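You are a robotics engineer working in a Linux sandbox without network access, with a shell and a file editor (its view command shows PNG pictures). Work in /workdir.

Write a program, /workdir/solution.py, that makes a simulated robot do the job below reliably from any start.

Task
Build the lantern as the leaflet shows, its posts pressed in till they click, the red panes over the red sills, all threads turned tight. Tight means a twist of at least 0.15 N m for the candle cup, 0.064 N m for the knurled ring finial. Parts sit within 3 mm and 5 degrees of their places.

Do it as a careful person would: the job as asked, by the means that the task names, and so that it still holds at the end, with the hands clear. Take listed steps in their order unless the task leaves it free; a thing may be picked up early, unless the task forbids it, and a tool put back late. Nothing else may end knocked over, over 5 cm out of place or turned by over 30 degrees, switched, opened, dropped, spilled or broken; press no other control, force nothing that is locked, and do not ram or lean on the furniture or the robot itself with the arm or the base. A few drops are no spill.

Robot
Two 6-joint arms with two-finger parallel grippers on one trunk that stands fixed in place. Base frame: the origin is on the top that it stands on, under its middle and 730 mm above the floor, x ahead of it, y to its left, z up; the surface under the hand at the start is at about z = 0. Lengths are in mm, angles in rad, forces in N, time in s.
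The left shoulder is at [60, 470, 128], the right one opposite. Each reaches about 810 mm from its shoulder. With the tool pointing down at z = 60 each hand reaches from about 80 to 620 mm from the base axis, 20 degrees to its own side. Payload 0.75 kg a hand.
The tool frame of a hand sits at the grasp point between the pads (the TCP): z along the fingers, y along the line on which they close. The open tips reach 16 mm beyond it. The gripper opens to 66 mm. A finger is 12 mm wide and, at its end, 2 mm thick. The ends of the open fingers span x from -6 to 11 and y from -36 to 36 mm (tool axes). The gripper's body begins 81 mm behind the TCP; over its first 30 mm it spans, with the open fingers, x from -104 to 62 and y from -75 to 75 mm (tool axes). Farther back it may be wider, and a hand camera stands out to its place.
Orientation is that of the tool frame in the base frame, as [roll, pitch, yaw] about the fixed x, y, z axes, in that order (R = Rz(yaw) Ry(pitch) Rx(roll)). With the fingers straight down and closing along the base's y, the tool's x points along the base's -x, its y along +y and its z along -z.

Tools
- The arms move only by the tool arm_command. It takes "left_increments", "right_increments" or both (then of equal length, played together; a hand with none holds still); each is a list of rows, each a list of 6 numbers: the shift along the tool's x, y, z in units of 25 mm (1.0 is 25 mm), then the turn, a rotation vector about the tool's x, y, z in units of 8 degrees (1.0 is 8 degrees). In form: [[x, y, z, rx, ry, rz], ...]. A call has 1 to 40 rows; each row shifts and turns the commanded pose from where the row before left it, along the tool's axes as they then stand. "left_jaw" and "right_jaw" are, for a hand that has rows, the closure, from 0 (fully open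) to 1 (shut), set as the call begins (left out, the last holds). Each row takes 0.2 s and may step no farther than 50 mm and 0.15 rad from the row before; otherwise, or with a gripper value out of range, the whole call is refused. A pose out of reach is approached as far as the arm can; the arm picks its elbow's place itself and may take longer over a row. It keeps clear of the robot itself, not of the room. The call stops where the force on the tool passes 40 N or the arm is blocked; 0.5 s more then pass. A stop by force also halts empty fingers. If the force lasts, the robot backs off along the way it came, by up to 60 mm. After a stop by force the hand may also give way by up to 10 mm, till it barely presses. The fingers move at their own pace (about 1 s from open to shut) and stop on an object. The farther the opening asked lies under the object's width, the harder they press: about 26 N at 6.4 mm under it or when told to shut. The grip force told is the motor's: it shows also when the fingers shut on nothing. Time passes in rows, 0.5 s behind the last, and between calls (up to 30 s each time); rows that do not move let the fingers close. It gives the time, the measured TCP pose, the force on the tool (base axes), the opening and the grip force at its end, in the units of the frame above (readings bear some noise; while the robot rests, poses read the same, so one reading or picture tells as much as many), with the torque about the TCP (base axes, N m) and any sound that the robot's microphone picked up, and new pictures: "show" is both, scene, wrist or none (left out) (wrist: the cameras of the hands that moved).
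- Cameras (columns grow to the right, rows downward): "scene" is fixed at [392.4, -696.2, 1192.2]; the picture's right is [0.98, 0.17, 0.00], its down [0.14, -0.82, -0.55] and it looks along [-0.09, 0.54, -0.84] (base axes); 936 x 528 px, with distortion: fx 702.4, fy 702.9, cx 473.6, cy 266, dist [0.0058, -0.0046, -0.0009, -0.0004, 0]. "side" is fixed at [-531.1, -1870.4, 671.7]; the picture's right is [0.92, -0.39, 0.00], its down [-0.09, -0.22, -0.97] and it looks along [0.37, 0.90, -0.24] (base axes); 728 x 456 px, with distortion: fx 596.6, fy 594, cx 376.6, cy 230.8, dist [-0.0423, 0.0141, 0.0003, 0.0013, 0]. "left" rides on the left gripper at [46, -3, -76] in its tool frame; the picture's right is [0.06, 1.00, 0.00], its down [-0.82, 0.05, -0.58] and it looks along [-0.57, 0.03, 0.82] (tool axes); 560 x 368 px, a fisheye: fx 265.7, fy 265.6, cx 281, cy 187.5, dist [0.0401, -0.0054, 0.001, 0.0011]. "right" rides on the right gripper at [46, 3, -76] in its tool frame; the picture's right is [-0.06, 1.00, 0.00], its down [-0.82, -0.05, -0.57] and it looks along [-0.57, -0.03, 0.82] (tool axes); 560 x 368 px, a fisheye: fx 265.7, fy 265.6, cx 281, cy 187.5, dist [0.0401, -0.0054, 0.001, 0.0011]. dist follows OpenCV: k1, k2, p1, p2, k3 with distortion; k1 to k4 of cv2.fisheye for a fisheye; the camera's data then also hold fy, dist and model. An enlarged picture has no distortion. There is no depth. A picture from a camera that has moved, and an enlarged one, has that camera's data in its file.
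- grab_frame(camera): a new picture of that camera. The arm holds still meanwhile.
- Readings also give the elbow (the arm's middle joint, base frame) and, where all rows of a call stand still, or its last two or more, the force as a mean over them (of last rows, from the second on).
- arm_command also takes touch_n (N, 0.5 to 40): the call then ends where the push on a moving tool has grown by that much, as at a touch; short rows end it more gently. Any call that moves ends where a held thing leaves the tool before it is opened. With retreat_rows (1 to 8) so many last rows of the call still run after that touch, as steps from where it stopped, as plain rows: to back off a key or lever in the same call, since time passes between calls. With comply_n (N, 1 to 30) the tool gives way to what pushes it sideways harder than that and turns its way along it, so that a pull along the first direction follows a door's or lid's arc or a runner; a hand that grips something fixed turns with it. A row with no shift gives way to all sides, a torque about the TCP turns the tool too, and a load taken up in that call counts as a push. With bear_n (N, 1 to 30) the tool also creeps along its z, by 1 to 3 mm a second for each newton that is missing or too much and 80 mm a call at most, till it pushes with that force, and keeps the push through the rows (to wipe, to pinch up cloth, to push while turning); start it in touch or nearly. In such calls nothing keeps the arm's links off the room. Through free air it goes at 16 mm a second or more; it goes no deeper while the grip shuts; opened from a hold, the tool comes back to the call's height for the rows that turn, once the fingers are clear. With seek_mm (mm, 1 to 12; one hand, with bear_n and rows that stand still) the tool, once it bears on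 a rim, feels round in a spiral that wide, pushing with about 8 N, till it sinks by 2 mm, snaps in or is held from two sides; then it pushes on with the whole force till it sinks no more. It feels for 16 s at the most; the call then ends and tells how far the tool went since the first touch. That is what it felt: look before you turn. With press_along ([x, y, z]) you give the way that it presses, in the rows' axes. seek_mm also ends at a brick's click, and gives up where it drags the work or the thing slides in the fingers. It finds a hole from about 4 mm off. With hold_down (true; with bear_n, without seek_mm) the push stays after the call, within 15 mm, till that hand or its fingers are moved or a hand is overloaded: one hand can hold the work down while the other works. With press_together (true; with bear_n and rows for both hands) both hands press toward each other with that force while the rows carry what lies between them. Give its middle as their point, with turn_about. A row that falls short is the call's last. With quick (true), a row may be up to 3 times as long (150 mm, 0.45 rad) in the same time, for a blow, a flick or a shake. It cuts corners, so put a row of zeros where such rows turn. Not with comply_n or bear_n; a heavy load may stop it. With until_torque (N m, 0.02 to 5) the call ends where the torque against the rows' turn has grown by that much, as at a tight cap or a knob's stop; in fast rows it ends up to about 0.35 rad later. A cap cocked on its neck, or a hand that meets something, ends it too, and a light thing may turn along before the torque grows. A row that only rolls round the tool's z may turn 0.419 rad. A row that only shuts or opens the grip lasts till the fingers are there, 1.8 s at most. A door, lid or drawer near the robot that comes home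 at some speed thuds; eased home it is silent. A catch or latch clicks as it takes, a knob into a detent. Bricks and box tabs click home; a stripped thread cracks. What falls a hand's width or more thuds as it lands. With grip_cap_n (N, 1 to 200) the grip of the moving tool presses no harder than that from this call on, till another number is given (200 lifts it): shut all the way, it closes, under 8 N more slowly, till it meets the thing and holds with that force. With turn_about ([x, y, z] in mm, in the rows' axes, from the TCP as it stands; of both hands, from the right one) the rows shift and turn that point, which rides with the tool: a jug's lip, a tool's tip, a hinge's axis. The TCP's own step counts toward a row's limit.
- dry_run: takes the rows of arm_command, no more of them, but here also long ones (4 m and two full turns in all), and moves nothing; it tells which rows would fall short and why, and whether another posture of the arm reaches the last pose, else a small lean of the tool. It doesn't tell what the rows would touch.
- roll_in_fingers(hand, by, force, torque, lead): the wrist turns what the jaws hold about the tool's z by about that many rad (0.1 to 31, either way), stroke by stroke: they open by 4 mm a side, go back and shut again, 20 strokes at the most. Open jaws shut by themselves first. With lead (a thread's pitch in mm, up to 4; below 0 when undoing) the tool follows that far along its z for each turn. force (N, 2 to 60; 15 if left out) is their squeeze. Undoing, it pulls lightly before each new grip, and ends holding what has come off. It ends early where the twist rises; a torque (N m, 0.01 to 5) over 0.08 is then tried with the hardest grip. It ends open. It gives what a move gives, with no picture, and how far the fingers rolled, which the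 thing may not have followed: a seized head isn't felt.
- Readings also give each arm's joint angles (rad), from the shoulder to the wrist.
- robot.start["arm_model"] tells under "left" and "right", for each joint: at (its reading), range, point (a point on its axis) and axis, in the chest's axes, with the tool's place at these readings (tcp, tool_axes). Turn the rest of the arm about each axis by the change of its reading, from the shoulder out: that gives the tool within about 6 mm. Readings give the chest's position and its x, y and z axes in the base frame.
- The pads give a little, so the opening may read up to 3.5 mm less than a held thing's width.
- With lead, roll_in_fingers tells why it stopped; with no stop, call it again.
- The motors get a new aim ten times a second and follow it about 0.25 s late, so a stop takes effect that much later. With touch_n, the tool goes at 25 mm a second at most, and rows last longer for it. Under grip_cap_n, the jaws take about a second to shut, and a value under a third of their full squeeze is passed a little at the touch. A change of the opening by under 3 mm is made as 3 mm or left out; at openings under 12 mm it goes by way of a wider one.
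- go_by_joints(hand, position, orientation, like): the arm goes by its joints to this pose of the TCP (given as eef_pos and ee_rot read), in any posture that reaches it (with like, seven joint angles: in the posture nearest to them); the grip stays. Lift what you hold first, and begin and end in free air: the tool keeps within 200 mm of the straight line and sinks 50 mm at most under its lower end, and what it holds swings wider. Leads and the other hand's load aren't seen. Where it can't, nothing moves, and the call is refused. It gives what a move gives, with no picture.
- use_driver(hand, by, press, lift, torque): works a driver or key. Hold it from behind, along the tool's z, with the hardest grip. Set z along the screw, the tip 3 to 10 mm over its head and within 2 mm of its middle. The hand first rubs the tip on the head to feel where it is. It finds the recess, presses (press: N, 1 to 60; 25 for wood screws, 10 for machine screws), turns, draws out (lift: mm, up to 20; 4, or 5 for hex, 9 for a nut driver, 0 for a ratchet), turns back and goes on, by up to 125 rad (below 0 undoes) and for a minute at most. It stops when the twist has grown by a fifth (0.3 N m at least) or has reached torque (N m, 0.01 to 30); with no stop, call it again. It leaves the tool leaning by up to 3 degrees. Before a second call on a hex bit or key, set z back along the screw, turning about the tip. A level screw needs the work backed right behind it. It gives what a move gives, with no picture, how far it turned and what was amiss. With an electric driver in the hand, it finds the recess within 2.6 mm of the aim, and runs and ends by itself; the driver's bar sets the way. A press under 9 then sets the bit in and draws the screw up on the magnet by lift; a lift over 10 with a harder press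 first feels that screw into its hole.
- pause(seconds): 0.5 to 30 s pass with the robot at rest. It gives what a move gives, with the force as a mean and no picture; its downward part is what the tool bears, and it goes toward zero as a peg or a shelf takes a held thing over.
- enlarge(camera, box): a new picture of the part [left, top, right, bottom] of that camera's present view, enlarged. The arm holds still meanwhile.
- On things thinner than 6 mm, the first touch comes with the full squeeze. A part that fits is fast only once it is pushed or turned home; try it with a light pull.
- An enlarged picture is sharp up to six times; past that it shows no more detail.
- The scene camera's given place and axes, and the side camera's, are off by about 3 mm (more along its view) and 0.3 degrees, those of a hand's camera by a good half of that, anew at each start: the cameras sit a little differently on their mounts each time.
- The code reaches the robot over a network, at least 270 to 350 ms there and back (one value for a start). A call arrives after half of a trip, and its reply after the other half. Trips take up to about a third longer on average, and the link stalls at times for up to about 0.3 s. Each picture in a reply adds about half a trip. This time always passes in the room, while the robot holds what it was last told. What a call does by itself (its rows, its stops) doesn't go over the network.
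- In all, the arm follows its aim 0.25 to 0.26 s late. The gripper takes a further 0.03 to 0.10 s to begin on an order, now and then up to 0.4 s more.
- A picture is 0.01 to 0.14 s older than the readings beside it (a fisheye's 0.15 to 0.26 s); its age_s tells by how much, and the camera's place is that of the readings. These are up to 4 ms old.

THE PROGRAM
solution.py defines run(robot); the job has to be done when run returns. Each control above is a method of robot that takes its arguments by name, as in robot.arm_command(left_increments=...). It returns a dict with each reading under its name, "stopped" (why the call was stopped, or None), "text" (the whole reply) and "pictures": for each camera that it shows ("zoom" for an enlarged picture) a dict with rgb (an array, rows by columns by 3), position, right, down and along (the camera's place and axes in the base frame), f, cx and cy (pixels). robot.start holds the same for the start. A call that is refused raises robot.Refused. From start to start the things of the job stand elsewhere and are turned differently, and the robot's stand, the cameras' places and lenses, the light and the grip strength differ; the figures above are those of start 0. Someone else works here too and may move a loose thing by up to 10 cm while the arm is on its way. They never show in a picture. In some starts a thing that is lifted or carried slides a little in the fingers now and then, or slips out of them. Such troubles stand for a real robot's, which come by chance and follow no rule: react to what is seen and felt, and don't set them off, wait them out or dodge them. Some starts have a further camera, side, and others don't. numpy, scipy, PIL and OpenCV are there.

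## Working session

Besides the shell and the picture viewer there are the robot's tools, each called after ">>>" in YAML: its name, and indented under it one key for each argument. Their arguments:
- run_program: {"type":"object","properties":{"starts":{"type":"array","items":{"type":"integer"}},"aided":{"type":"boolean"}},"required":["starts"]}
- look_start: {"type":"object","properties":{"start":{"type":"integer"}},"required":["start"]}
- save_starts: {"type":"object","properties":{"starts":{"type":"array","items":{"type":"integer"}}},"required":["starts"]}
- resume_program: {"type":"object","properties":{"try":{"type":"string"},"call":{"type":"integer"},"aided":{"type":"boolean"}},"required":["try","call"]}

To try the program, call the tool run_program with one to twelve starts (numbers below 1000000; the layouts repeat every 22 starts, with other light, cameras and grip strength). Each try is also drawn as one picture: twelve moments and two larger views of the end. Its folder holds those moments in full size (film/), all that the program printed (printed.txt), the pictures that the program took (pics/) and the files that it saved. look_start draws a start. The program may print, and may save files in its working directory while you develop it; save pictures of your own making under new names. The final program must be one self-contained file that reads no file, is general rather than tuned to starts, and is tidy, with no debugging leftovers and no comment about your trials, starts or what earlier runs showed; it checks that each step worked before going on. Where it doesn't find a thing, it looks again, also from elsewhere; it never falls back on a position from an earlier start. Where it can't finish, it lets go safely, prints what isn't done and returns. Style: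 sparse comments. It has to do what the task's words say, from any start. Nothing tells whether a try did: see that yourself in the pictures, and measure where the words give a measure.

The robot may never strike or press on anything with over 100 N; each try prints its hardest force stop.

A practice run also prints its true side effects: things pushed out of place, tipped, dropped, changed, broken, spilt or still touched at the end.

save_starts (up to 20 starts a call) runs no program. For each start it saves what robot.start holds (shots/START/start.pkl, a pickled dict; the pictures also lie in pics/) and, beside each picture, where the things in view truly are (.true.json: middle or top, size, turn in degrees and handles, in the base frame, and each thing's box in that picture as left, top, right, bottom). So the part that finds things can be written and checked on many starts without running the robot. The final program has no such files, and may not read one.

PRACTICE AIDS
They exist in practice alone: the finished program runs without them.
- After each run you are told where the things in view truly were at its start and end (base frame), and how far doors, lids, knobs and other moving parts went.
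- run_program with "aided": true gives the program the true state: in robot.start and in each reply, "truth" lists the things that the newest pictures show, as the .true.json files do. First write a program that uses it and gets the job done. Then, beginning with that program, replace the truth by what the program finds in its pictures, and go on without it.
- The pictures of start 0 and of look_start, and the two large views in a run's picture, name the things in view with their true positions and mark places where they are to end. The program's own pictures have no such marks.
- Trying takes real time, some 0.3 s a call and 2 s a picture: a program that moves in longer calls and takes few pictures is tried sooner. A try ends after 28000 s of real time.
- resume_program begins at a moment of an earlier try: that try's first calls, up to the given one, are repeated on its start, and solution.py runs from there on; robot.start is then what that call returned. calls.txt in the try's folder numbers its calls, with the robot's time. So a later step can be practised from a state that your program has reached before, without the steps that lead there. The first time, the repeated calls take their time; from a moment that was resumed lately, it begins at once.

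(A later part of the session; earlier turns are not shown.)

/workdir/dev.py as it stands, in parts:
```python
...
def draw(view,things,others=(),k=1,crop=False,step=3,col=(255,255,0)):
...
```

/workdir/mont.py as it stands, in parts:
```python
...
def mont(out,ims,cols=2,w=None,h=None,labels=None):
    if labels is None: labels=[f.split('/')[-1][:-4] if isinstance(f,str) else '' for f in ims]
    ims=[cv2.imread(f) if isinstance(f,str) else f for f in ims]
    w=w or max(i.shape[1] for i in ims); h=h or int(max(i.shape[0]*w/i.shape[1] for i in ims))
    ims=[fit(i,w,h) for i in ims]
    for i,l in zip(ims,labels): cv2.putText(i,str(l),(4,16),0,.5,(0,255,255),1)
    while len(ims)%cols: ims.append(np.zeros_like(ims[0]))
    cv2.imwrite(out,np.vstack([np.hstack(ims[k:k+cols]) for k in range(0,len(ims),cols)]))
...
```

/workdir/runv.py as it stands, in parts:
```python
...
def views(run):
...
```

>>> run_program:
  starts: [1,2,3,4,6,7,8,11,15,17,19,0]
  aided: true

```text
start 1: the program ran to its end; ended at 1001 s after 337 calls; force stops 0; side effects: la pane1 on the floor; la pane3 on the floor; la pane5 on the floor; la pane2 broken; picture: runs/028_start1/film.png
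truly, at the start (base frame, mm): red glass pane middle [289.0, -181.0, 60.0], turned -91.0 degrees; brass flower panel middle [288.0, -271.0, 60.0], turned -91.0 degrees; red glass pane middle [364.0, -182.0, 60.0], turned -91.0 degrees; brass flower panel middle [363.0, -272.0, 60.0], turned -91.0 degrees; red glass pane middle [439.0, -183.0, 60.0], turned -91.0 degrees; brass flower panel middle [438.0, -273.0, 60.0], turned -91.0 degrees; pillar candle middle [230.0, -428.0, 18.0], turned 177.0 degrees; crown ring middle [464.0, 194.0, 15.0], turned -91.0 degrees; lantern dome middle [510.0, 395.0, 57.0], turned -47.0 degrees; fluted post middle [271.0, 184.0, 73.0], turned -91.0 degrees; fluted post middle [272.0, 244.0, 73.0], turned -91.0 degrees; fluted post middle [273.0, 304.0, 73.0], turned -91.0 degrees; fluted post middle [336.0, 183.0, 73.0], turned -91.0 degrees; fluted post middle [337.0, 243.0, 73.0], turned -91.0 degrees; fluted post middle [337.0, 303.0, 73.0], turned -91.0 degrees; candle cup middle [256.0, 443.0, 15.0], turned -81.0 degrees
truly, at the end (base frame, mm): red glass pane middle [602.0, 374.0, 1.0], turned 163.0 degrees; brass flower panel middle [689.0, -861.0, -729.0], turned -96.0 degrees; red glass pane middle [-9214.0, 312.0, -60680.0], turned 90.0 degrees; brass flower panel middle [110.0, -288.0, -729.0], turned 13.0 degrees; red glass pane middle [310.0, -137.0, 29.0], turned 15.0 degrees; brass flower panel middle [64.0, -187.0, -729.0], turned -176.0 degrees; pillar candle middle [230.0, -428.0, 18.0], turned 177.0 degrees; crown ring middle [464.0, 194.0, 15.0], turned -91.0 degrees; lantern dome middle [510.0, 395.0, 57.0], turned -47.0 degrees; fluted post middle [271.0, 184.0, 73.0], turned -91.0 degrees; fluted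 post middle [272.0, 244.0, 73.0], turned -91.0 degrees; fluted post middle [272.0, 304.0, 73.0], turned -91.0 degrees; fluted post middle [336.0, 183.0, 73.0], turned -91.0 degrees; fluted post middle [337.0, 243.0, 73.0], turned -91.0 degrees; fluted post middle [337.0, 303.0, 73.0], turned -91.0 degrees; candle cup middle [256.0, 443.0, 15.0], turned -81.0 degrees
panes 103:fingers missed pane; GOT173r1; GOT220l1; 253:pane slipped; 269:fingers missed pane; 284:fingers missed pane; 298:fingers missed pane; 311:fingers missed pane; 323:fingers missed pane; 334:fingers missed pane; FAILED the fingers missed the pane

start 2: the program ran to its end; ended at 1285 s after 258 calls; force stops 0; side effects: la pane3 on the floor; la pane5 on the floor; la pane4 broken; picture: runs/028_start2/film.png
truly, at the start (base frame, mm): red glass pane middle [270.0, -135.0, 60.0], turned -92.0 degrees; brass flower panel middle [266.0, -225.0, 60.0], turned -92.0 degrees; red glass pane middle [345.0, -138.0, 60.0], turned -92.0 degrees; brass flower panel middle [341.0, -228.0, 60.0], turned -92.0 degrees; red glass pane middle [420.0, -141.0, 60.0], turned -92.0 degrees; brass flower panel middle [416.0, -231.0, 60.0], turned -92.0 degrees; pillar candle middle [135.0, -329.0, 18.0], turned 90.0 degrees; crown ring middle [454.0, 236.0, 15.0], turned -92.0 degrees; lantern dome middle [458.0, 479.0, 55.0], turned -13.0 degrees; fluted post middle [261.0, 231.0, 73.0], turned -92.0 degrees; fluted post middle [264.0, 291.0, 73.0], turned -92.0 degrees; fluted post middle [266.0, 351.0, 73.0], turned -92.0 degrees; fluted post middle [326.0, 228.0, 73.0], turned -92.0 degrees; fluted post middle [328.0, 288.0, 73.0], turned -92.0 degrees; fluted post middle [331.0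, 348.0, 73.0], turned -92.0 degrees; candle cup middle [216.0, 492.0, 15.0], turned 153.0 degrees
truly, at the end (base frame, mm): red glass pane middle [659.0, 533.0, 1.0], turned 0.0 degrees; brass flower panel middle [265.0, -11.0, 39.0], turned 151.0 degrees; red glass pane middle [657.0, 531.0, 3.0], turned 1.0 degrees; brass flower panel middle [650.0, -949.0, -729.0], turned -5.0 degrees; red glass pane middle [-9177.0, 1605.0, -60680.0], turned 90.0 degrees; brass flower panel middle [111.0, -1545.0, -729.0], turned 3.0 degrees; pillar candle middle [135.0, -329.0, 18.0], turned 90.0 degrees; crown ring middle [454.0, 236.0, 15.0], turned -92.0 degrees; lantern dome middle [458.0, 479.0, 55.0], turned -13.0 degrees; fluted post middle [261.0, 231.0, 73.0], turned -92.0 degrees; fluted post middle [264.0, 291.0, 73.0], turned -92.0 degrees; fluted post middle [266.0, 351.0, 73.0], turned -92.0 degrees; fluted post middle [326.0, 228.0, 73.0], turned -92.0 degrees; fluted post middle [328.0, 288.0, 73.0], turned -92.0 degrees; fluted post middle [331.0, 348.0, 73.0], turned -92.0 degrees; candle cup middle [216.0, 492.0, 15.0], turned 153.0 degrees
panes 62:right arm was stopped ; GOT129l1; 195:missing; 257:missing; FAILED missing

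start 3: the program ran to its end; ended at 1273 s after 251 calls; force stops 0; side effects: la pane3 on the floor; la pane5 on the floor; la pane2 broken; la pane4 broken; picture: runs/028_start3/film.png
truly, at the start (base frame, mm): red glass pane middle [260.0, -203.0, 60.0], turned -98.0 degrees; brass flower panel middle [247.0, -292.0, 60.0], turned -98.0 degrees; red glass pane middle [334.0, -214.0, 60.0], turned -98.0 degrees; brass flower panel middle [322.0, -303.0, 60.0], turned -98.0 degrees; red glass pane middle [408.0, -224.0, 60.0], turned -98.0 degrees; brass flower panel middle [396.0, -313.0, 60.0], turned -98.0 degrees; pillar candle middle [195.0, -441.0, 23.0], turned -121.0 degrees; crown ring middle [480.0, 147.0, 15.0], turned -98.0 degrees; lantern dome middle [547.0, 385.0, 55.0], turned -33.0 degrees; fluted post middle [287.0, 161.0, 73.0], turned -98.0 degrees; fluted post middle [296.0, 221.0, 73.0], turned -98.0 degrees; fluted post middle [304.0, 280.0, 73.0], turned -98.0 degrees; fluted post middle [352.0, 152.0, 73.0], turned -98.0 degrees; fluted post middle [360.0, 212.0, 73.0], turned -98.0 degrees; fluted post middle [368.0, 271.0, 73.0], turned -98.0 degrees; candle cup middle [211.0, 464.0, 15.0], turned 100.0 degrees
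truly, at the end (base frame, mm): red glass pane middle [669.0, 364.0, 1.0], turned 97.0 degrees; brass flower panel middle [413.0, -224.0, 60.0], turned -98.0 degrees; red glass pane middle [-9106.0, 1471.0, -60680.0], turned 89.0 degrees; brass flower panel middle [58.0, -876.0, -727.0], turned 103.0 degrees; red glass pane middle [-8967.0, 2461.0, -60680.0], turned 90.0 degrees; brass flower panel middle [-589.0, -841.0, -729.0], turned -90.0 degrees; pillar candle middle [195.0, -441.0, 23.0], turned -121.0 degrees; crown ring middle [480.0, 147.0, 15.0], turned -98.0 degrees; lantern dome middle [546.0, 387.0, 55.0], turned -34.0 degrees; fluted post middle [287.0, 161.0, 73.0], turned -98.0 degrees; fluted post middle [296.0, 221.0, 73.0], turned -98.0 degrees; fluted post middle [304.0, 280.0, 73.0], turned -98.0 degrees; fluted post middle [352.0, 152.0, 73.0], turned -98.0 degrees; fluted post middle [360.0, 212.0, 73.0], turned -98.0 degrees; fluted post middle [368.0, 271.0, 73.0], turned -98.0 degrees; candle cup middle [211.0, 464.0, 15.0], turned 100.0 degrees
panes GOT124r1; 192:missing; 250:missing; FAILED missing

start 4: the program ran to its end; ended at 1460 s after 328 calls; force stops 0; side effects: la pane5 on the floor; la pane2 broken; la pane4 broken; picture: runs/028_start4/film.png
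truly, at the start (base frame, mm): red glass pane middle [250.0, -147.0, 60.0], turned -96.0 degrees; brass flower panel middle [241.0, -236.0, 60.0], turned -96.0 degrees; red glass pane middle [324.0, -154.0, 60.0], turned -96.0 degrees; brass flower panel middle [315.0, -244.0, 60.0], turned -96.0 degrees; red glass pane middle [399.0, -162.0, 60.0], turned -96.0 degrees; brass flower panel middle [390.0, -251.0, 60.0], turned -96.0 degrees; pillar candle middle [111.0, -265.0, 18.0], turned 77.0 degrees; crown ring middle [456.0, 212.0, 15.0], turned -96.0 degrees; lantern dome middle [550.0, 384.0, 57.0], turned 179.0 degrees; fluted post middle [263.0, 219.0, 73.0], turned -96.0 degrees; fluted post middle [268.0, 278.0, 73.0], turned -96.0 degrees; fluted post middle [274.0, 338.0, 73.0], turned -96.0 degrees; fluted post middle [327.0, 212.0, 73.0], turned -96.0 degrees; fluted post middle [333.0, 272.0, 73.0], turned -96.0 degrees; fluted post middle [339.0, 332.0, 73.0], turned -96.0 degrees; candle cup middle [343.0, 455.0, 25.0], turned 95.0 degrees
truly, at the end (base frame, mm): red glass pane middle [746.0, 469.0, 1.0], turned -86.0 degrees; brass flower panel middle [715.0, 399.0, 2.0], turned 48.0 degrees; brass flower panel middle [343.0, -108.0, 28.0], turned 67.0 degrees; brass flower panel middle [-112.0, -362.0, -729.0], turned -13.0 degrees; pillar candle middle [111.0, -265.0, 18.0], turned 77.0 degrees; crown ring middle [456.0, 212.0, 15.0], turned -96.0 degrees; lantern dome middle [549.0, 383.0, 57.0], turned 178.0 degrees; fluted post middle [263.0, 219.0, 73.0], turned -96.0 degrees; fluted post middle [268.0, 278.0, 73.0], turned -96.0 degrees; fluted post middle [274.0, 338.0, 73.0], turned -96.0 degrees; fluted post middle [327.0,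 212.0, 73.0], turned -96.0 degrees; fluted post middle [333.0, 272.0, 73.0], turned -96.0 degrees; fluted post middle [339.0, 332.0, 73.0], turned -96.0 degrees; candle cup middle [343.0, 455.0, 25.0], turned 95.0 degrees; knurled ring finial middle [155.0, -33.0, 9.0], turned 18.0 degrees; lantern board middle [361.0, 43.0, 15.0], turned -96.0 degrees
panes GOT195l1; GOT240l1; GOT300r1; 321:no way to grip pane; 322:no way to grip pane; 323:no way to grip pane; 324:no way to grip pane; 325:no way to grip pane; 326:no way to grip pane; 327:no way to grip pane; FAILED no way to grip the pane

start 6: the program ran to its end; ended at 635 s after 204 calls; force stops 0; side effects: la pane1 on the floor; la pane3 on the floor; la pane5 on the floor; la pane4 broken; picture: runs/028_start6/film.png
truly, at the start (base frame, mm): red glass pane middle [272.0, -171.0, 60.0], turned -88.0 degrees; brass flower panel middle [275.0, -261.0, 60.0], turned -88.0 degrees; red glass pane middle [347.0, -169.0, 60.0], turned -88.0 degrees; brass flower panel middle [350.0, -259.0, 60.0], turned -88.0 degrees; red glass pane middle [422.0, -166.0, 60.0], turned -88.0 degrees; brass flower panel middle [425.0, -256.0, 60.0], turned -88.0 degrees; pillar candle middle [152.0, -320.0, 18.0], turned 90.0 degrees; crown ring middle [429.0, 212.0, 15.0], turned -88.0 degrees; lantern dome middle [318.0, 447.0, 55.0], turned 126.0 degrees; fluted post middle [237.0, 193.0, 73.0], turned -88.0 degrees; fluted post middle [235.0, 253.0, 73.0], turned -88.0 degrees; fluted post middle [233.0, 312.0, 73.0], turned -88.0 degrees; fluted post middle [302.0, 195.0, 73.0], turned -88.0 degrees; fluted post middle [300.0, 255.0, 73.0], turned -88.0 degrees; fluted post middle [298.0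, 315.0, 73.0], turned -88.0 degrees; candle cup middle [143.0, 327.0, 15.0], turned -12.0 degrees
truly, at the end (base frame, mm): red glass pane middle [614.0, 523.0, 1.0], turned 2.0 degrees; brass flower panel middle [127.0, 313.0, -729.0], turned -179.0 degrees; red glass pane middle [105.0, 18.0, 1.0], turned -105.0 degrees; brass flower panel middle [699.0, -940.0, -729.0], turned -108.0 degrees; red glass pane middle [-9277.0, 865.0, -60680.0], turned 89.0 degrees; brass flower panel middle [126.0, -1041.0, -729.0], turned 77.0 degrees; pillar candle middle [152.0, -320.0, 18.0], turned 90.0 degrees; crown ring middle [429.0, 212.0, 15.0], turned -88.0 degrees; lantern dome middle [318.0, 447.0, 55.0], turned 126.0 degrees; fluted post middle [237.0, 193.0, 73.0], turned -88.0 degrees; fluted post middle [235.0, 252.0, 73.0], turned -88.0 degrees; fluted post middle [233.0, 312.0, 73.0], turned -88.0 degrees; fluted post middle [302.0, 195.0, 73.0], turned -88.0 degrees; fluted post middle [300.0, 255.0, 73.0], turned -88.0 degrees; fluted post middle [298.0, 315.0, 73.0], turned -88.0 degrees; candle cup middle [143.0, 327.0, 15.0], turned -12.0 degrees
panes GOT132r0; GOT173l0; 197:no way to grip pane; 198:no way to grip pane; 199:no way to grip pane; 200:no way to grip pane; 201:no way to grip pane; 202:no way to grip pane; 203:no way to grip pane; FAILED no way to grip the pane

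start 7: the program ran to its end; ended at 2024 s after 613 calls; force stops 0; side effects: la pane3 on the floor; la pane5 on the floor; la pane2 broken; picture: runs/028_start7/film.png
truly, at the start (base frame, mm): red glass pane middle [273.0, -142.0, 60.0], turned -93.0 degrees; brass flower panel middle [268.0, -231.0, 60.0], turned -93.0 degrees; red glass pane middle [348.0, -146.0, 60.0], turned -93.0 degrees; brass flower panel middle [343.0, -236.0, 60.0], turned -93.0 degrees; red glass pane middle [423.0, -150.0, 60.0], turned -93.0 degrees; brass flower panel middle [418.0, -240.0, 60.0], turned -93.0 degrees; pillar candle middle [205.0, -374.0, 23.0], turned 59.0 degrees; crown ring middle [463.0, 227.0, 15.0], turned -93.0 degrees; lantern dome middle [507.0, 455.0, 57.0], turned 92.0 degrees; fluted post middle [270.0, 224.0, 73.0], turned -93.0 degrees; fluted post middle [273.0, 284.0, 73.0], turned -93.0 degrees; fluted post middle [276.0, 344.0, 73.0], turned -93.0 degrees; fluted post middle [335.0, 221.0, 73.0], turned -93.0 degrees; fluted post middle [338.0, 280.0, 73.0], turned -93.0 degrees; fluted post middle [341.0, 340.0, 73.0], turned -93.0 degrees; candle cup middle [220.0, 460.0, 18.0], turned 18.0 degrees
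truly, at the end (base frame, mm): red glass pane middle [707.0, 498.0, 1.0], turned -77.0 degrees; brass flower panel middle [267.0, -40.0, 11.0], turned 5.0 degrees; red glass pane middle [-9203.0, 733.0, -60680.0], turned 85.0 degrees; brass flower panel middle [585.0, -938.0, -729.0], turned -56.0 degrees; red glass pane middle [405.0, -158.0, 31.0], turned -91.0 degrees; brass flower panel middle [19.0, -113.0, -729.0], turned 105.0 degrees; pillar candle middle [205.0, -374.0, 23.0], turned 59.0 degrees; crown ring middle [463.0, 227.0, 15.0], turned -93.0 degrees; lantern dome middle [507.0, 455.0, 57.0], turned 92.0 degrees; fluted post middle [270.0, 224.0, 73.0], turned -93.0 degrees; fluted post middle [273.0, 284.0, 73.0], turned -93.0 degrees; fluted post middle [276.0, 344.0, 73.0], turned -93.0 degrees; fluted post middle [335.0, 221.0, 73.0], turned -93.0 degrees; fluted post middle [338.0, 280.0, 73.0], turned -93.0 degrees; fluted post middle [341.0, 340.0, 73.0], turned -93.0 degrees; candle cup middle [219.0, 460.0, 18.0], turned 17.0 degrees
panes GOT157l1; GOT204l1; GOT249l1; GOT294r1; 354:pane slipped; GOT395l1; GOT437r1; GOT483l1; GOT529r1; GOT576l1; 609:pane slipped

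start 8: the program ran to its end; ended at 1454 s after 436 calls; force stops 0; side effects: la pane3 on the floor; la pane5 on the floor; picture: runs/028_start8/film.png
truly, at the start (base frame, mm): red glass pane middle [303.0, -132.0, 60.0], turned -85.0 degrees; brass flower panel middle [311.0, -222.0, 60.0], turned -85.0 degrees; red glass pane middle [378.0, -126.0, 60.0], turned -85.0 degrees; brass flower panel middle [386.0, -216.0, 60.0], turned -85.0 degrees; red glass pane middle [453.0, -119.0, 60.0], turned -85.0 degrees; brass flower panel middle [460.0, -209.0, 60.0], turned -85.0 degrees; pillar candle middle [190.0, -285.0, 18.0], turned -81.0 degrees; crown ring middle [439.0, 259.0, 15.0], turned -85.0 degrees; lantern dome middle [526.0, 458.0, 53.0], turned 21.0 degrees; fluted post middle [248.0, 229.0, 73.0], turned -85.0 degrees; fluted post middle [243.0, 289.0, 73.0], turned -85.0 degrees; fluted post middle [238.0, 349.0, 73.0], turned -85.0 degrees; fluted post middle [313.0, 235.0, 73.0], turned -85.0 degrees; fluted post middle [308.0, 295.0, 73.0], turned -85.0 degrees; fluted post middle [303.0, 354.0, 73.0], turned -85.0 degrees; candle cup middle [209.0, 506.0, 15.0], turned 30.0 degrees
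truly, at the end (base frame, mm): red glass pane middle [617.0, 575.0, 1.0], turned -1.0 degrees; brass flower panel middle [610.0, 445.0, 6.0], turned -172.0 degrees; red glass pane middle [333.0, -181.0, 31.0], turned 35.0 degrees; brass flower panel middle [110.0, 10.0, -701.0], turned -3.0 degrees; red glass pane middle [285.0, -70.0, 23.0], turned -63.0 degrees; brass flower panel middle [109.0, -122.0, -729.0], turned -178.0 degrees; pillar candle middle [190.0, -285.0, 18.0], turned -81.0 degrees; crown ring middle [439.0, 259.0, 15.0], turned -85.0 degrees; lantern dome middle [525.0, 458.0, 53.0], turned 21.0 degrees; fluted post middle [248.0, 229.0, 73.0], turned -85.0 degrees; fluted post middle [243.0, 289.0, 73.0], turned -85.0 degrees; fluted post middle [238.0, 349.0, 73.0], turned -85.0 degrees; fluted post middle [313.0, 235.0, 73.0], turned -85.0 degrees; fluted post middle [308.0, 295.0, 73.0], turned -85.0 degrees; fluted post middle [303.0, 354.0, 73.0], turned -85.0 degrees; candle cup middle [209.0, 506.0, 15.0], turned 30.0 degrees
panes GOT120l56; GOT205l1; GOT258l56; GOT315l1; GOT357l56; GOT403l1; 423:no way to grip pane; 426:no way to grip pane; 429:no way to grip pane; 432:no way to grip pane; 433:no way to grip pane; 434:no way to grip pane; 435:no way to grip pane; FAILED no way to grip the pane

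start 11: the program ran to its end; ended at 701 s after 209 calls; force stops 0; side effects: la pane1 on the floor; la pane3 on the floor; la pane5 on the floor; la pane2 broken; picture: runs/028_start11/film.png
truly, at the start (base frame, mm): red glass pane middle [229.0, -168.0, 60.0], turned -92.0 degrees; brass flower panel middle [226.0, -258.0, 60.0], turned -92.0 degrees; red glass pane middle [303.0, -170.0, 60.0], turned -92.0 degrees; brass flower panel middle [301.0, -260.0, 60.0], turned -92.0 degrees; red glass pane middle [378.0, -172.0, 60.0], turned -92.0 degrees; brass flower panel middle [376.0, -262.0, 60.0], turned -92.0 degrees; pillar candle middle [112.0, -217.0, 18.0], turned -91.0 degrees; crown ring middle [408.0, 205.0, 15.0], turned -92.0 degrees; lantern dome middle [465.0, 409.0, 56.0], turned -87.0 degrees; fluted post middle [215.0, 197.0, 73.0], turned -92.0 degrees; fluted post middle [216.0, 257.0, 73.0], turned -92.0 degrees; fluted post middle [218.0, 317.0, 73.0], turned -92.0 degrees; fluted post middle [280.0, 195.0, 73.0], turned -92.0 degrees; fluted post middle [281.0, 255.0, 73.0], turned -92.0 degrees; fluted post middle [283.0, 315.0, 73.0], turned -92.0 degrees; candle cup middle [154.0, 360.0, 15.0], turned 88.0 degrees
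truly, at the end (base frame, mm): red glass pane middle [617.0, 498.0, 1.0], turned -7.0 degrees; brass flower panel middle [124.0, -130.0, -729.0], turned -177.0 degrees; red glass pane middle [-9268.0, 438.0, -60680.0], turned 90.0 degrees; brass flower panel middle [44.0, 22.0, -729.0], turned 175.0 degrees; red glass pane middle [108.0, 36.0, 1.0], turned -96.0 degrees; pillar candle middle [112.0, -217.0, 18.0], turned -91.0 degrees; crown ring middle [408.0, 205.0, 15.0], turned -92.0 degrees; lantern dome middle [466.0, 411.0, 56.0], turned -87.0 degrees; fluted post middle [215.0, 197.0, 73.0], turned -92.0 degrees; fluted post middle [216.0, 257.0, 73.0], turned -92.0 degrees; fluted post middle [218.0, 317.0, 73.0], turned -92.0 degrees; fluted post middle [280.0, 195.0, 73.0], turned -92.0 degrees; fluted post middle [281.0, 255.0, 73.0], turned -92.0 degrees; fluted post middle [283.0, 315.0, 73.0], turned -92.0 degrees; candle cup middle [154.0, 360.0, 15.0], turned 88.0 degrees; knurled ring finial middle [137.0, -61.0, 11.0], turned 139.0 degrees
panes 99:fingers missed pane; GOT181l1; 202:no way to grip pane; 203:no way to grip pane; 204:no way to grip pane; 205:no way to grip pane; 206:no way to grip pane; 207:no way to grip pane; 208:no way to grip pane; FAILED no way to grip the pane

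start 15: the program ran to its end; ended at 703 s after 233 calls; force stops 0; side effects: none; picture: runs/028_start15/film.png
truly, at the start (base frame, mm): red glass pane middle [297.0, -142.0, 60.0], turned -88.0 degrees; brass flower panel middle [301.0, -232.0, 60.0], turned -88.0 degrees; red glass pane middle [372.0, -139.0, 60.0], turned -88.0 degrees; brass flower panel middle [376.0, -229.0, 60.0], turned -88.0 degrees; red glass pane middle [447.0, -137.0, 60.0], turned -88.0 degrees; brass flower panel middle [451.0, -227.0, 60.0], turned -88.0 degrees; pillar candle middle [189.0, -333.0, 18.0], turned -86.0 degrees; crown ring middle [453.0, 242.0, 15.0], turned -88.0 degrees; lantern dome middle [489.0, 422.0, 57.0], turned -23.0 degrees; fluted post middle [260.0, 222.0, 73.0], turned -88.0 degrees; fluted post middle [258.0, 282.0, 73.0], turned -88.0 degrees; fluted post middle [256.0, 342.0, 73.0], turned -88.0 degrees; fluted post middle [325.0, 224.0, 73.0], turned -88.0 degrees; fluted post middle [323.0, 284.0, 73.0], turned -88.0 degrees; fluted post middle [321.0, 344.0, 73.0], turned -88.0 degrees; candle cup middle [139.0, 311.0, 15.0], turned 123.0 degrees
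truly, at the end (base frame, mm): red glass pane middle [297.0, -142.0, 60.0], turned -88.0 degrees; brass flower panel middle [301.0, -232.0, 60.0], turned -88.0 degrees; red glass pane middle [372.0, -139.0, 60.0], turned -88.0 degrees; brass flower panel middle [376.0, -229.0, 60.0], turned -88.0 degrees; red glass pane middle [447.0, -137.0, 60.0], turned -88.0 degrees; brass flower panel middle [450.0, -227.0, 60.0], turned -88.0 degrees; pillar candle middle [189.0, -333.0, 18.0], turned -86.0 degrees; crown ring middle [453.0, 242.0, 15.0], turned -88.0 degrees; lantern dome middle [489.0, 422.0, 57.0], turned -23.0 degrees; fluted post middle [270.0, 134.0, 20.0], turned -7.0 degrees; fluted post middle [379.0, 129.0, 82.0], turned -29.0 degrees; fluted post middle [439.0, 97.0, 82.0], turned -29.0 degrees; fluted post middle [441.0, 29.0, 82.0], turned -87.0 degrees; fluted post middle [324.0, 25.0, 82.0], turned -27.0 degrees; fluted post middle [384.0, -7.0, 82.0], turned -88.0 degrees; candle cup middle [139.0, 311.0, 15.0], turned 123.0 degrees
posts GOT204l17; 226:no way to grip post; 227:no way to grip post; 228:no way to grip post; 229:no way to grip post; 230:no way to grip post; 231:no way to grip post; 232:no way to grip post; FAILED no way to grip the post

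start 17: the program ran to its end; ended at 963 s after 316 calls; force stops 0; side effects: none; picture: runs/028_start17/film.png
truly, at the start (base frame, mm): red glass pane middle [272.0, -150.0, 60.0], turned -91.0 degrees; brass flower panel middle [270.0, -240.0, 60.0], turned -91.0 degrees; red glass pane middle [347.0, -151.0, 60.0], turned -91.0 degrees; brass flower panel middle [345.0, -241.0, 60.0], turned -91.0 degrees; red glass pane middle [422.0, -152.0, 60.0], turned -91.0 degrees; brass flower panel middle [420.0, -242.0, 60.0], turned -91.0 degrees; pillar candle middle [142.0, -186.0, 18.0], turned 89.0 degrees; crown ring middle [447.0, 226.0, 15.0], turned -91.0 degrees; lantern dome middle [471.0, 421.0, 57.0], turned -158.0 degrees; fluted post middle [254.0, 216.0, 73.0], turned -91.0 degrees; fluted post middle [255.0, 276.0, 73.0], turned -91.0 degrees; fluted post middle [256.0, 336.0, 73.0], turned -91.0 degrees; fluted post middle [319.0, 215.0, 73.0], turned -91.0 degrees; fluted post middle [320.0, 275.0, 73.0], turned -91.0 degrees; fluted post middle [321.0, 335.0, 73.0], turned -91.0 degrees; candle cup middle [210.0, 429.0, 25.0], turned -56.0 degrees
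truly, at the end (base frame, mm): red glass pane middle [271.0, -150.0, 60.0], turned -91.0 degrees; brass flower panel middle [270.0, -240.0, 60.0], turned -91.0 degrees; red glass pane middle [346.0, -151.0, 60.0], turned -91.0 degrees; brass flower panel middle [345.0, -241.0, 60.0], turned -91.0 degrees; red glass pane middle [421.0, -152.0, 60.0], turned -91.0 degrees; brass flower panel middle [420.0, -242.0, 60.0], turned -91.0 degrees; pillar candle middle [142.0, -186.0, 18.0], turned 89.0 degrees; crown ring middle [447.0, 226.0, 15.0], turned -91.0 degrees; lantern dome middle [471.0, 421.0, 57.0], turned -158.0 degrees; fluted post middle [366.0, 122.0, 82.0], turned -30.0 degrees; fluted post middle [305.0, 21.0, 82.0], turned -31.0 degrees; fluted post middle [424.0, 86.0, 82.0], turned -31.0 degrees; fluted post middle [422.0, 18.0, 82.0], turned -91.0 degrees; fluted post middle [266.0, 119.0, 20.0], turned 179.0 degrees; fluted post middle [363.0, -14.0, 82.0], turned -91.0 degrees; candle cup middle [210.0, 430.0, 25.0], turned -56.0 degrees
posts GOT199l17; 243:post is not where it w; GOT284r18; 303:no way to grip post; 306:no way to grip post; 309:no way to grip post; 312:no way to grip post; 313:no way to grip post; 314:no way to grip post; 315:no way to grip post; FAILED no way to grip the post

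start 19: the program ran to its end; ended at 994 s after 346 calls; force stops 0; side effects: none; picture: runs/028_start19/film.png
truly, at the start (base frame, mm): red glass pane middle [257.0, -136.0, 60.0], turned -94.0 degrees; brass flower panel middle [251.0, -226.0, 60.0], turned -94.0 degrees; red glass pane middle [332.0, -141.0, 60.0], turned -94.0 degrees; brass flower panel middle [326.0, -231.0, 60.0], turned -94.0 degrees; red glass pane middle [406.0, -146.0, 60.0], turned -94.0 degrees; brass flower panel middle [400.0, -236.0, 60.0], turned -94.0 degrees; pillar candle middle [202.0, -376.0, 23.0], turned 117.0 degrees; crown ring middle [451.0, 230.0, 15.0], turned -94.0 degrees; lantern dome middle [494.0, 431.0, 57.0], turned -104.0 degrees; fluted post middle [257.0, 230.0, 73.0], turned -94.0 degrees; fluted post middle [261.0, 290.0, 73.0], turned -94.0 degrees; fluted post middle [265.0, 350.0, 73.0], turned -94.0 degrees; fluted post middle [322.0, 226.0, 73.0], turned -94.0 degrees; fluted post middle [326.0, 285.0, 73.0], turned -94.0 degrees; fluted post middle [330.0, 345.0, 73.0], turned -94.0 degrees; candle cup middle [327.0, 465.0, 25.0], turned -124.0 degrees
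truly, at the end (base frame, mm): red glass pane middle [256.0, -136.0, 60.0], turned -94.0 degrees; brass flower panel middle [250.0, -226.0, 60.0], turned -94.0 degrees; red glass pane middle [331.0, -141.0, 60.0], turned -94.0 degrees; brass flower panel middle [325.0, -231.0, 60.0], turned -94.0 degrees; red glass pane middle [406.0, -146.0, 60.0], turned -94.0 degrees; brass flower panel middle [400.0, -236.0, 60.0], turned -94.0 degrees; pillar candle middle [202.0, -376.0, 23.0], turned 117.0 degrees; crown ring middle [451.0, 230.0, 15.0], turned -94.0 degrees; lantern dome middle [494.0, 431.0, 57.0], turned -104.0 degrees; fluted post middle [256.0, 142.0, 20.0], turned 174.0 degrees; fluted post middle [364.0, 127.0, 82.0], turned -31.0 degrees; fluted post middle [417.0, 22.0, 82.0], turned -93.0 degrees; fluted post middle [421.0, 90.0, 82.0], turned -93.0 degrees; fluted post middle [299.0, 29.0, 82.0], turned -91.0 degrees; fluted post middle [356.0, -8.0, 82.0], turned -93.0 degrees; candle cup middle [327.0, 465.0, 25.0], turned -124.0 degrees
posts GOT206l17; GOT252l17; GOT298l17; GOT323l17; 339:no way to grip post; 340:no way to grip post; 341:no way to grip post; 342:no way to grip post; 343:no way to grip post; 344:no way to grip post; 345:no way to grip post; FAILED no way to grip the post

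start 0: the program ran to its end; ended at 2005 s after 699 calls; force stops 0; side effects: none; picture: runs/028_start0/film.png
truly, at the start (base frame, mm): red glass pane middle [281.0, -101.0, 60.0], turned -87.0 degrees; brass flower panel middle [286.0, -191.0, 60.0], turned -87.0 degrees; red glass pane middle [356.0, -97.0, 60.0], turned -87.0 degrees; brass flower panel middle [361.0, -187.0, 60.0], turned -87.0 degrees; red glass pane middle [430.0, -92.0, 60.0], turned -87.0 degrees; brass flower panel middle [436.0, -182.0, 60.0], turned -87.0 degrees; pillar candle middle [239.0, -332.0, 23.0], turned -111.0 degrees; crown ring middle [427.0, 286.0, 15.0], turned -87.0 degrees; lantern dome middle [380.0, 527.0, 55.0], turned -167.0 degrees; fluted post middle [235.0, 262.0, 73.0], turned -87.0 degrees; fluted post middle [232.0, 322.0, 73.0], turned -87.0 degrees; fluted post middle [228.0, 381.0, 73.0], turned -87.0 degrees; fluted post middle [300.0, 266.0, 73.0], turned -87.0 degrees; fluted post middle [297.0, 326.0, 73.0], turned -87.0 degrees; fluted post middle [293.0, 385.0, 73.0], turned -87.0 degrees; candle cup middle [90.0, 333.0, 15.0], turned 16.0 degrees
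truly, at the end (base frame, mm): red glass pane middle [280.0, -101.0, 60.0], turned -87.0 degrees; brass flower panel middle [286.0, -191.0, 60.0], turned -87.0 degrees; red glass pane middle [355.0, -97.0, 60.0], turned -87.0 degrees; brass flower panel middle [361.0, -187.0, 60.0], turned -87.0 degrees; red glass pane middle [430.0, -92.0, 60.0], turned -87.0 degrees; brass flower panel middle [436.0, -182.0, 60.0], turned -87.0 degrees; pillar candle middle [239.0, -332.0, 23.0], turned -111.0 degrees; crown ring middle [427.0, 286.0, 15.0], turned -87.0 degrees; lantern dome middle [380.0, 526.0, 54.0], turned -167.0 degrees; fluted post middle [257.0, 329.0, 85.0], turned -81.0 degrees; fluted post middle [354.0, 175.0, 82.0], turned -25.0 degrees; fluted post middle [421.0, 78.0, 82.0], turned -85.0 degrees; fluted post middle [415.0, 146.0, 82.0], turned -85.0 degrees; fluted post middle [304.0, 68.0, 82.0], turned -84.0 degrees; fluted post middle [365.0, 39.0, 82.0], turned -85.0 degrees; candle cup middle [90.0, 333.0, 15.0], turned 16.0 degrees
posts GOT232l17; GOT259l17; GOT292l17; GOT351l17; GOT405l18; GOT432l17; GOT481l17; GOT515l17; GOT540l17; GOT603l17; GOT630l17; GOT657l17
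```

```bash
cd /workdir && export OMP_NUM_THREADS=1 OPENBLAS_NUM_THREADS=1 && cat > t27.py <<'E'
from runv import *
ims=[];labels=[]
for run,n in eval(sys.argv[1]):
    run='%s_start%d'%(sys.argv[2] if len(sys.argv)>2 else '028',run)
    V=views(run); m=max(k for k in V if k<=n and not V[k].zoom); v=V[m]
    ims.append(draw(v,[(t.shape,t.T) for t in v.things],[],1,step=9,col=(0,255,0))); labels.append(run[9:]+' %d'%m)
mont('v/a.png',ims,3,520,labels=labels)
E
cat lg.py; python t27.py "((1,264),(2,140),(3,136),(4,321),(6,197),(8,423),(15,226),(17,303),(19,339))"
```

```text
import pickle,cv2,numpy as np,glob
def rundir(run): return sorted(glob.glob(f'/workdir/runs/{run}*'),key=len)[0]
def load(run):
    f=rundir(run)+'/log.pkl'
    out=[]
    with open(f,'rb') as h:
        while True:
            try: out.append(pickle.load(h))
            except EOFError: break
    return out
def pic(e,c=None):
    ps=e['r']['pictures']; p=dict(ps[c or list(ps)[0]])
    p['rgb']=cv2.imdecode(np.frombuffer(p['rgb'],np.uint8),1)[...,::-1].copy(); return p
```

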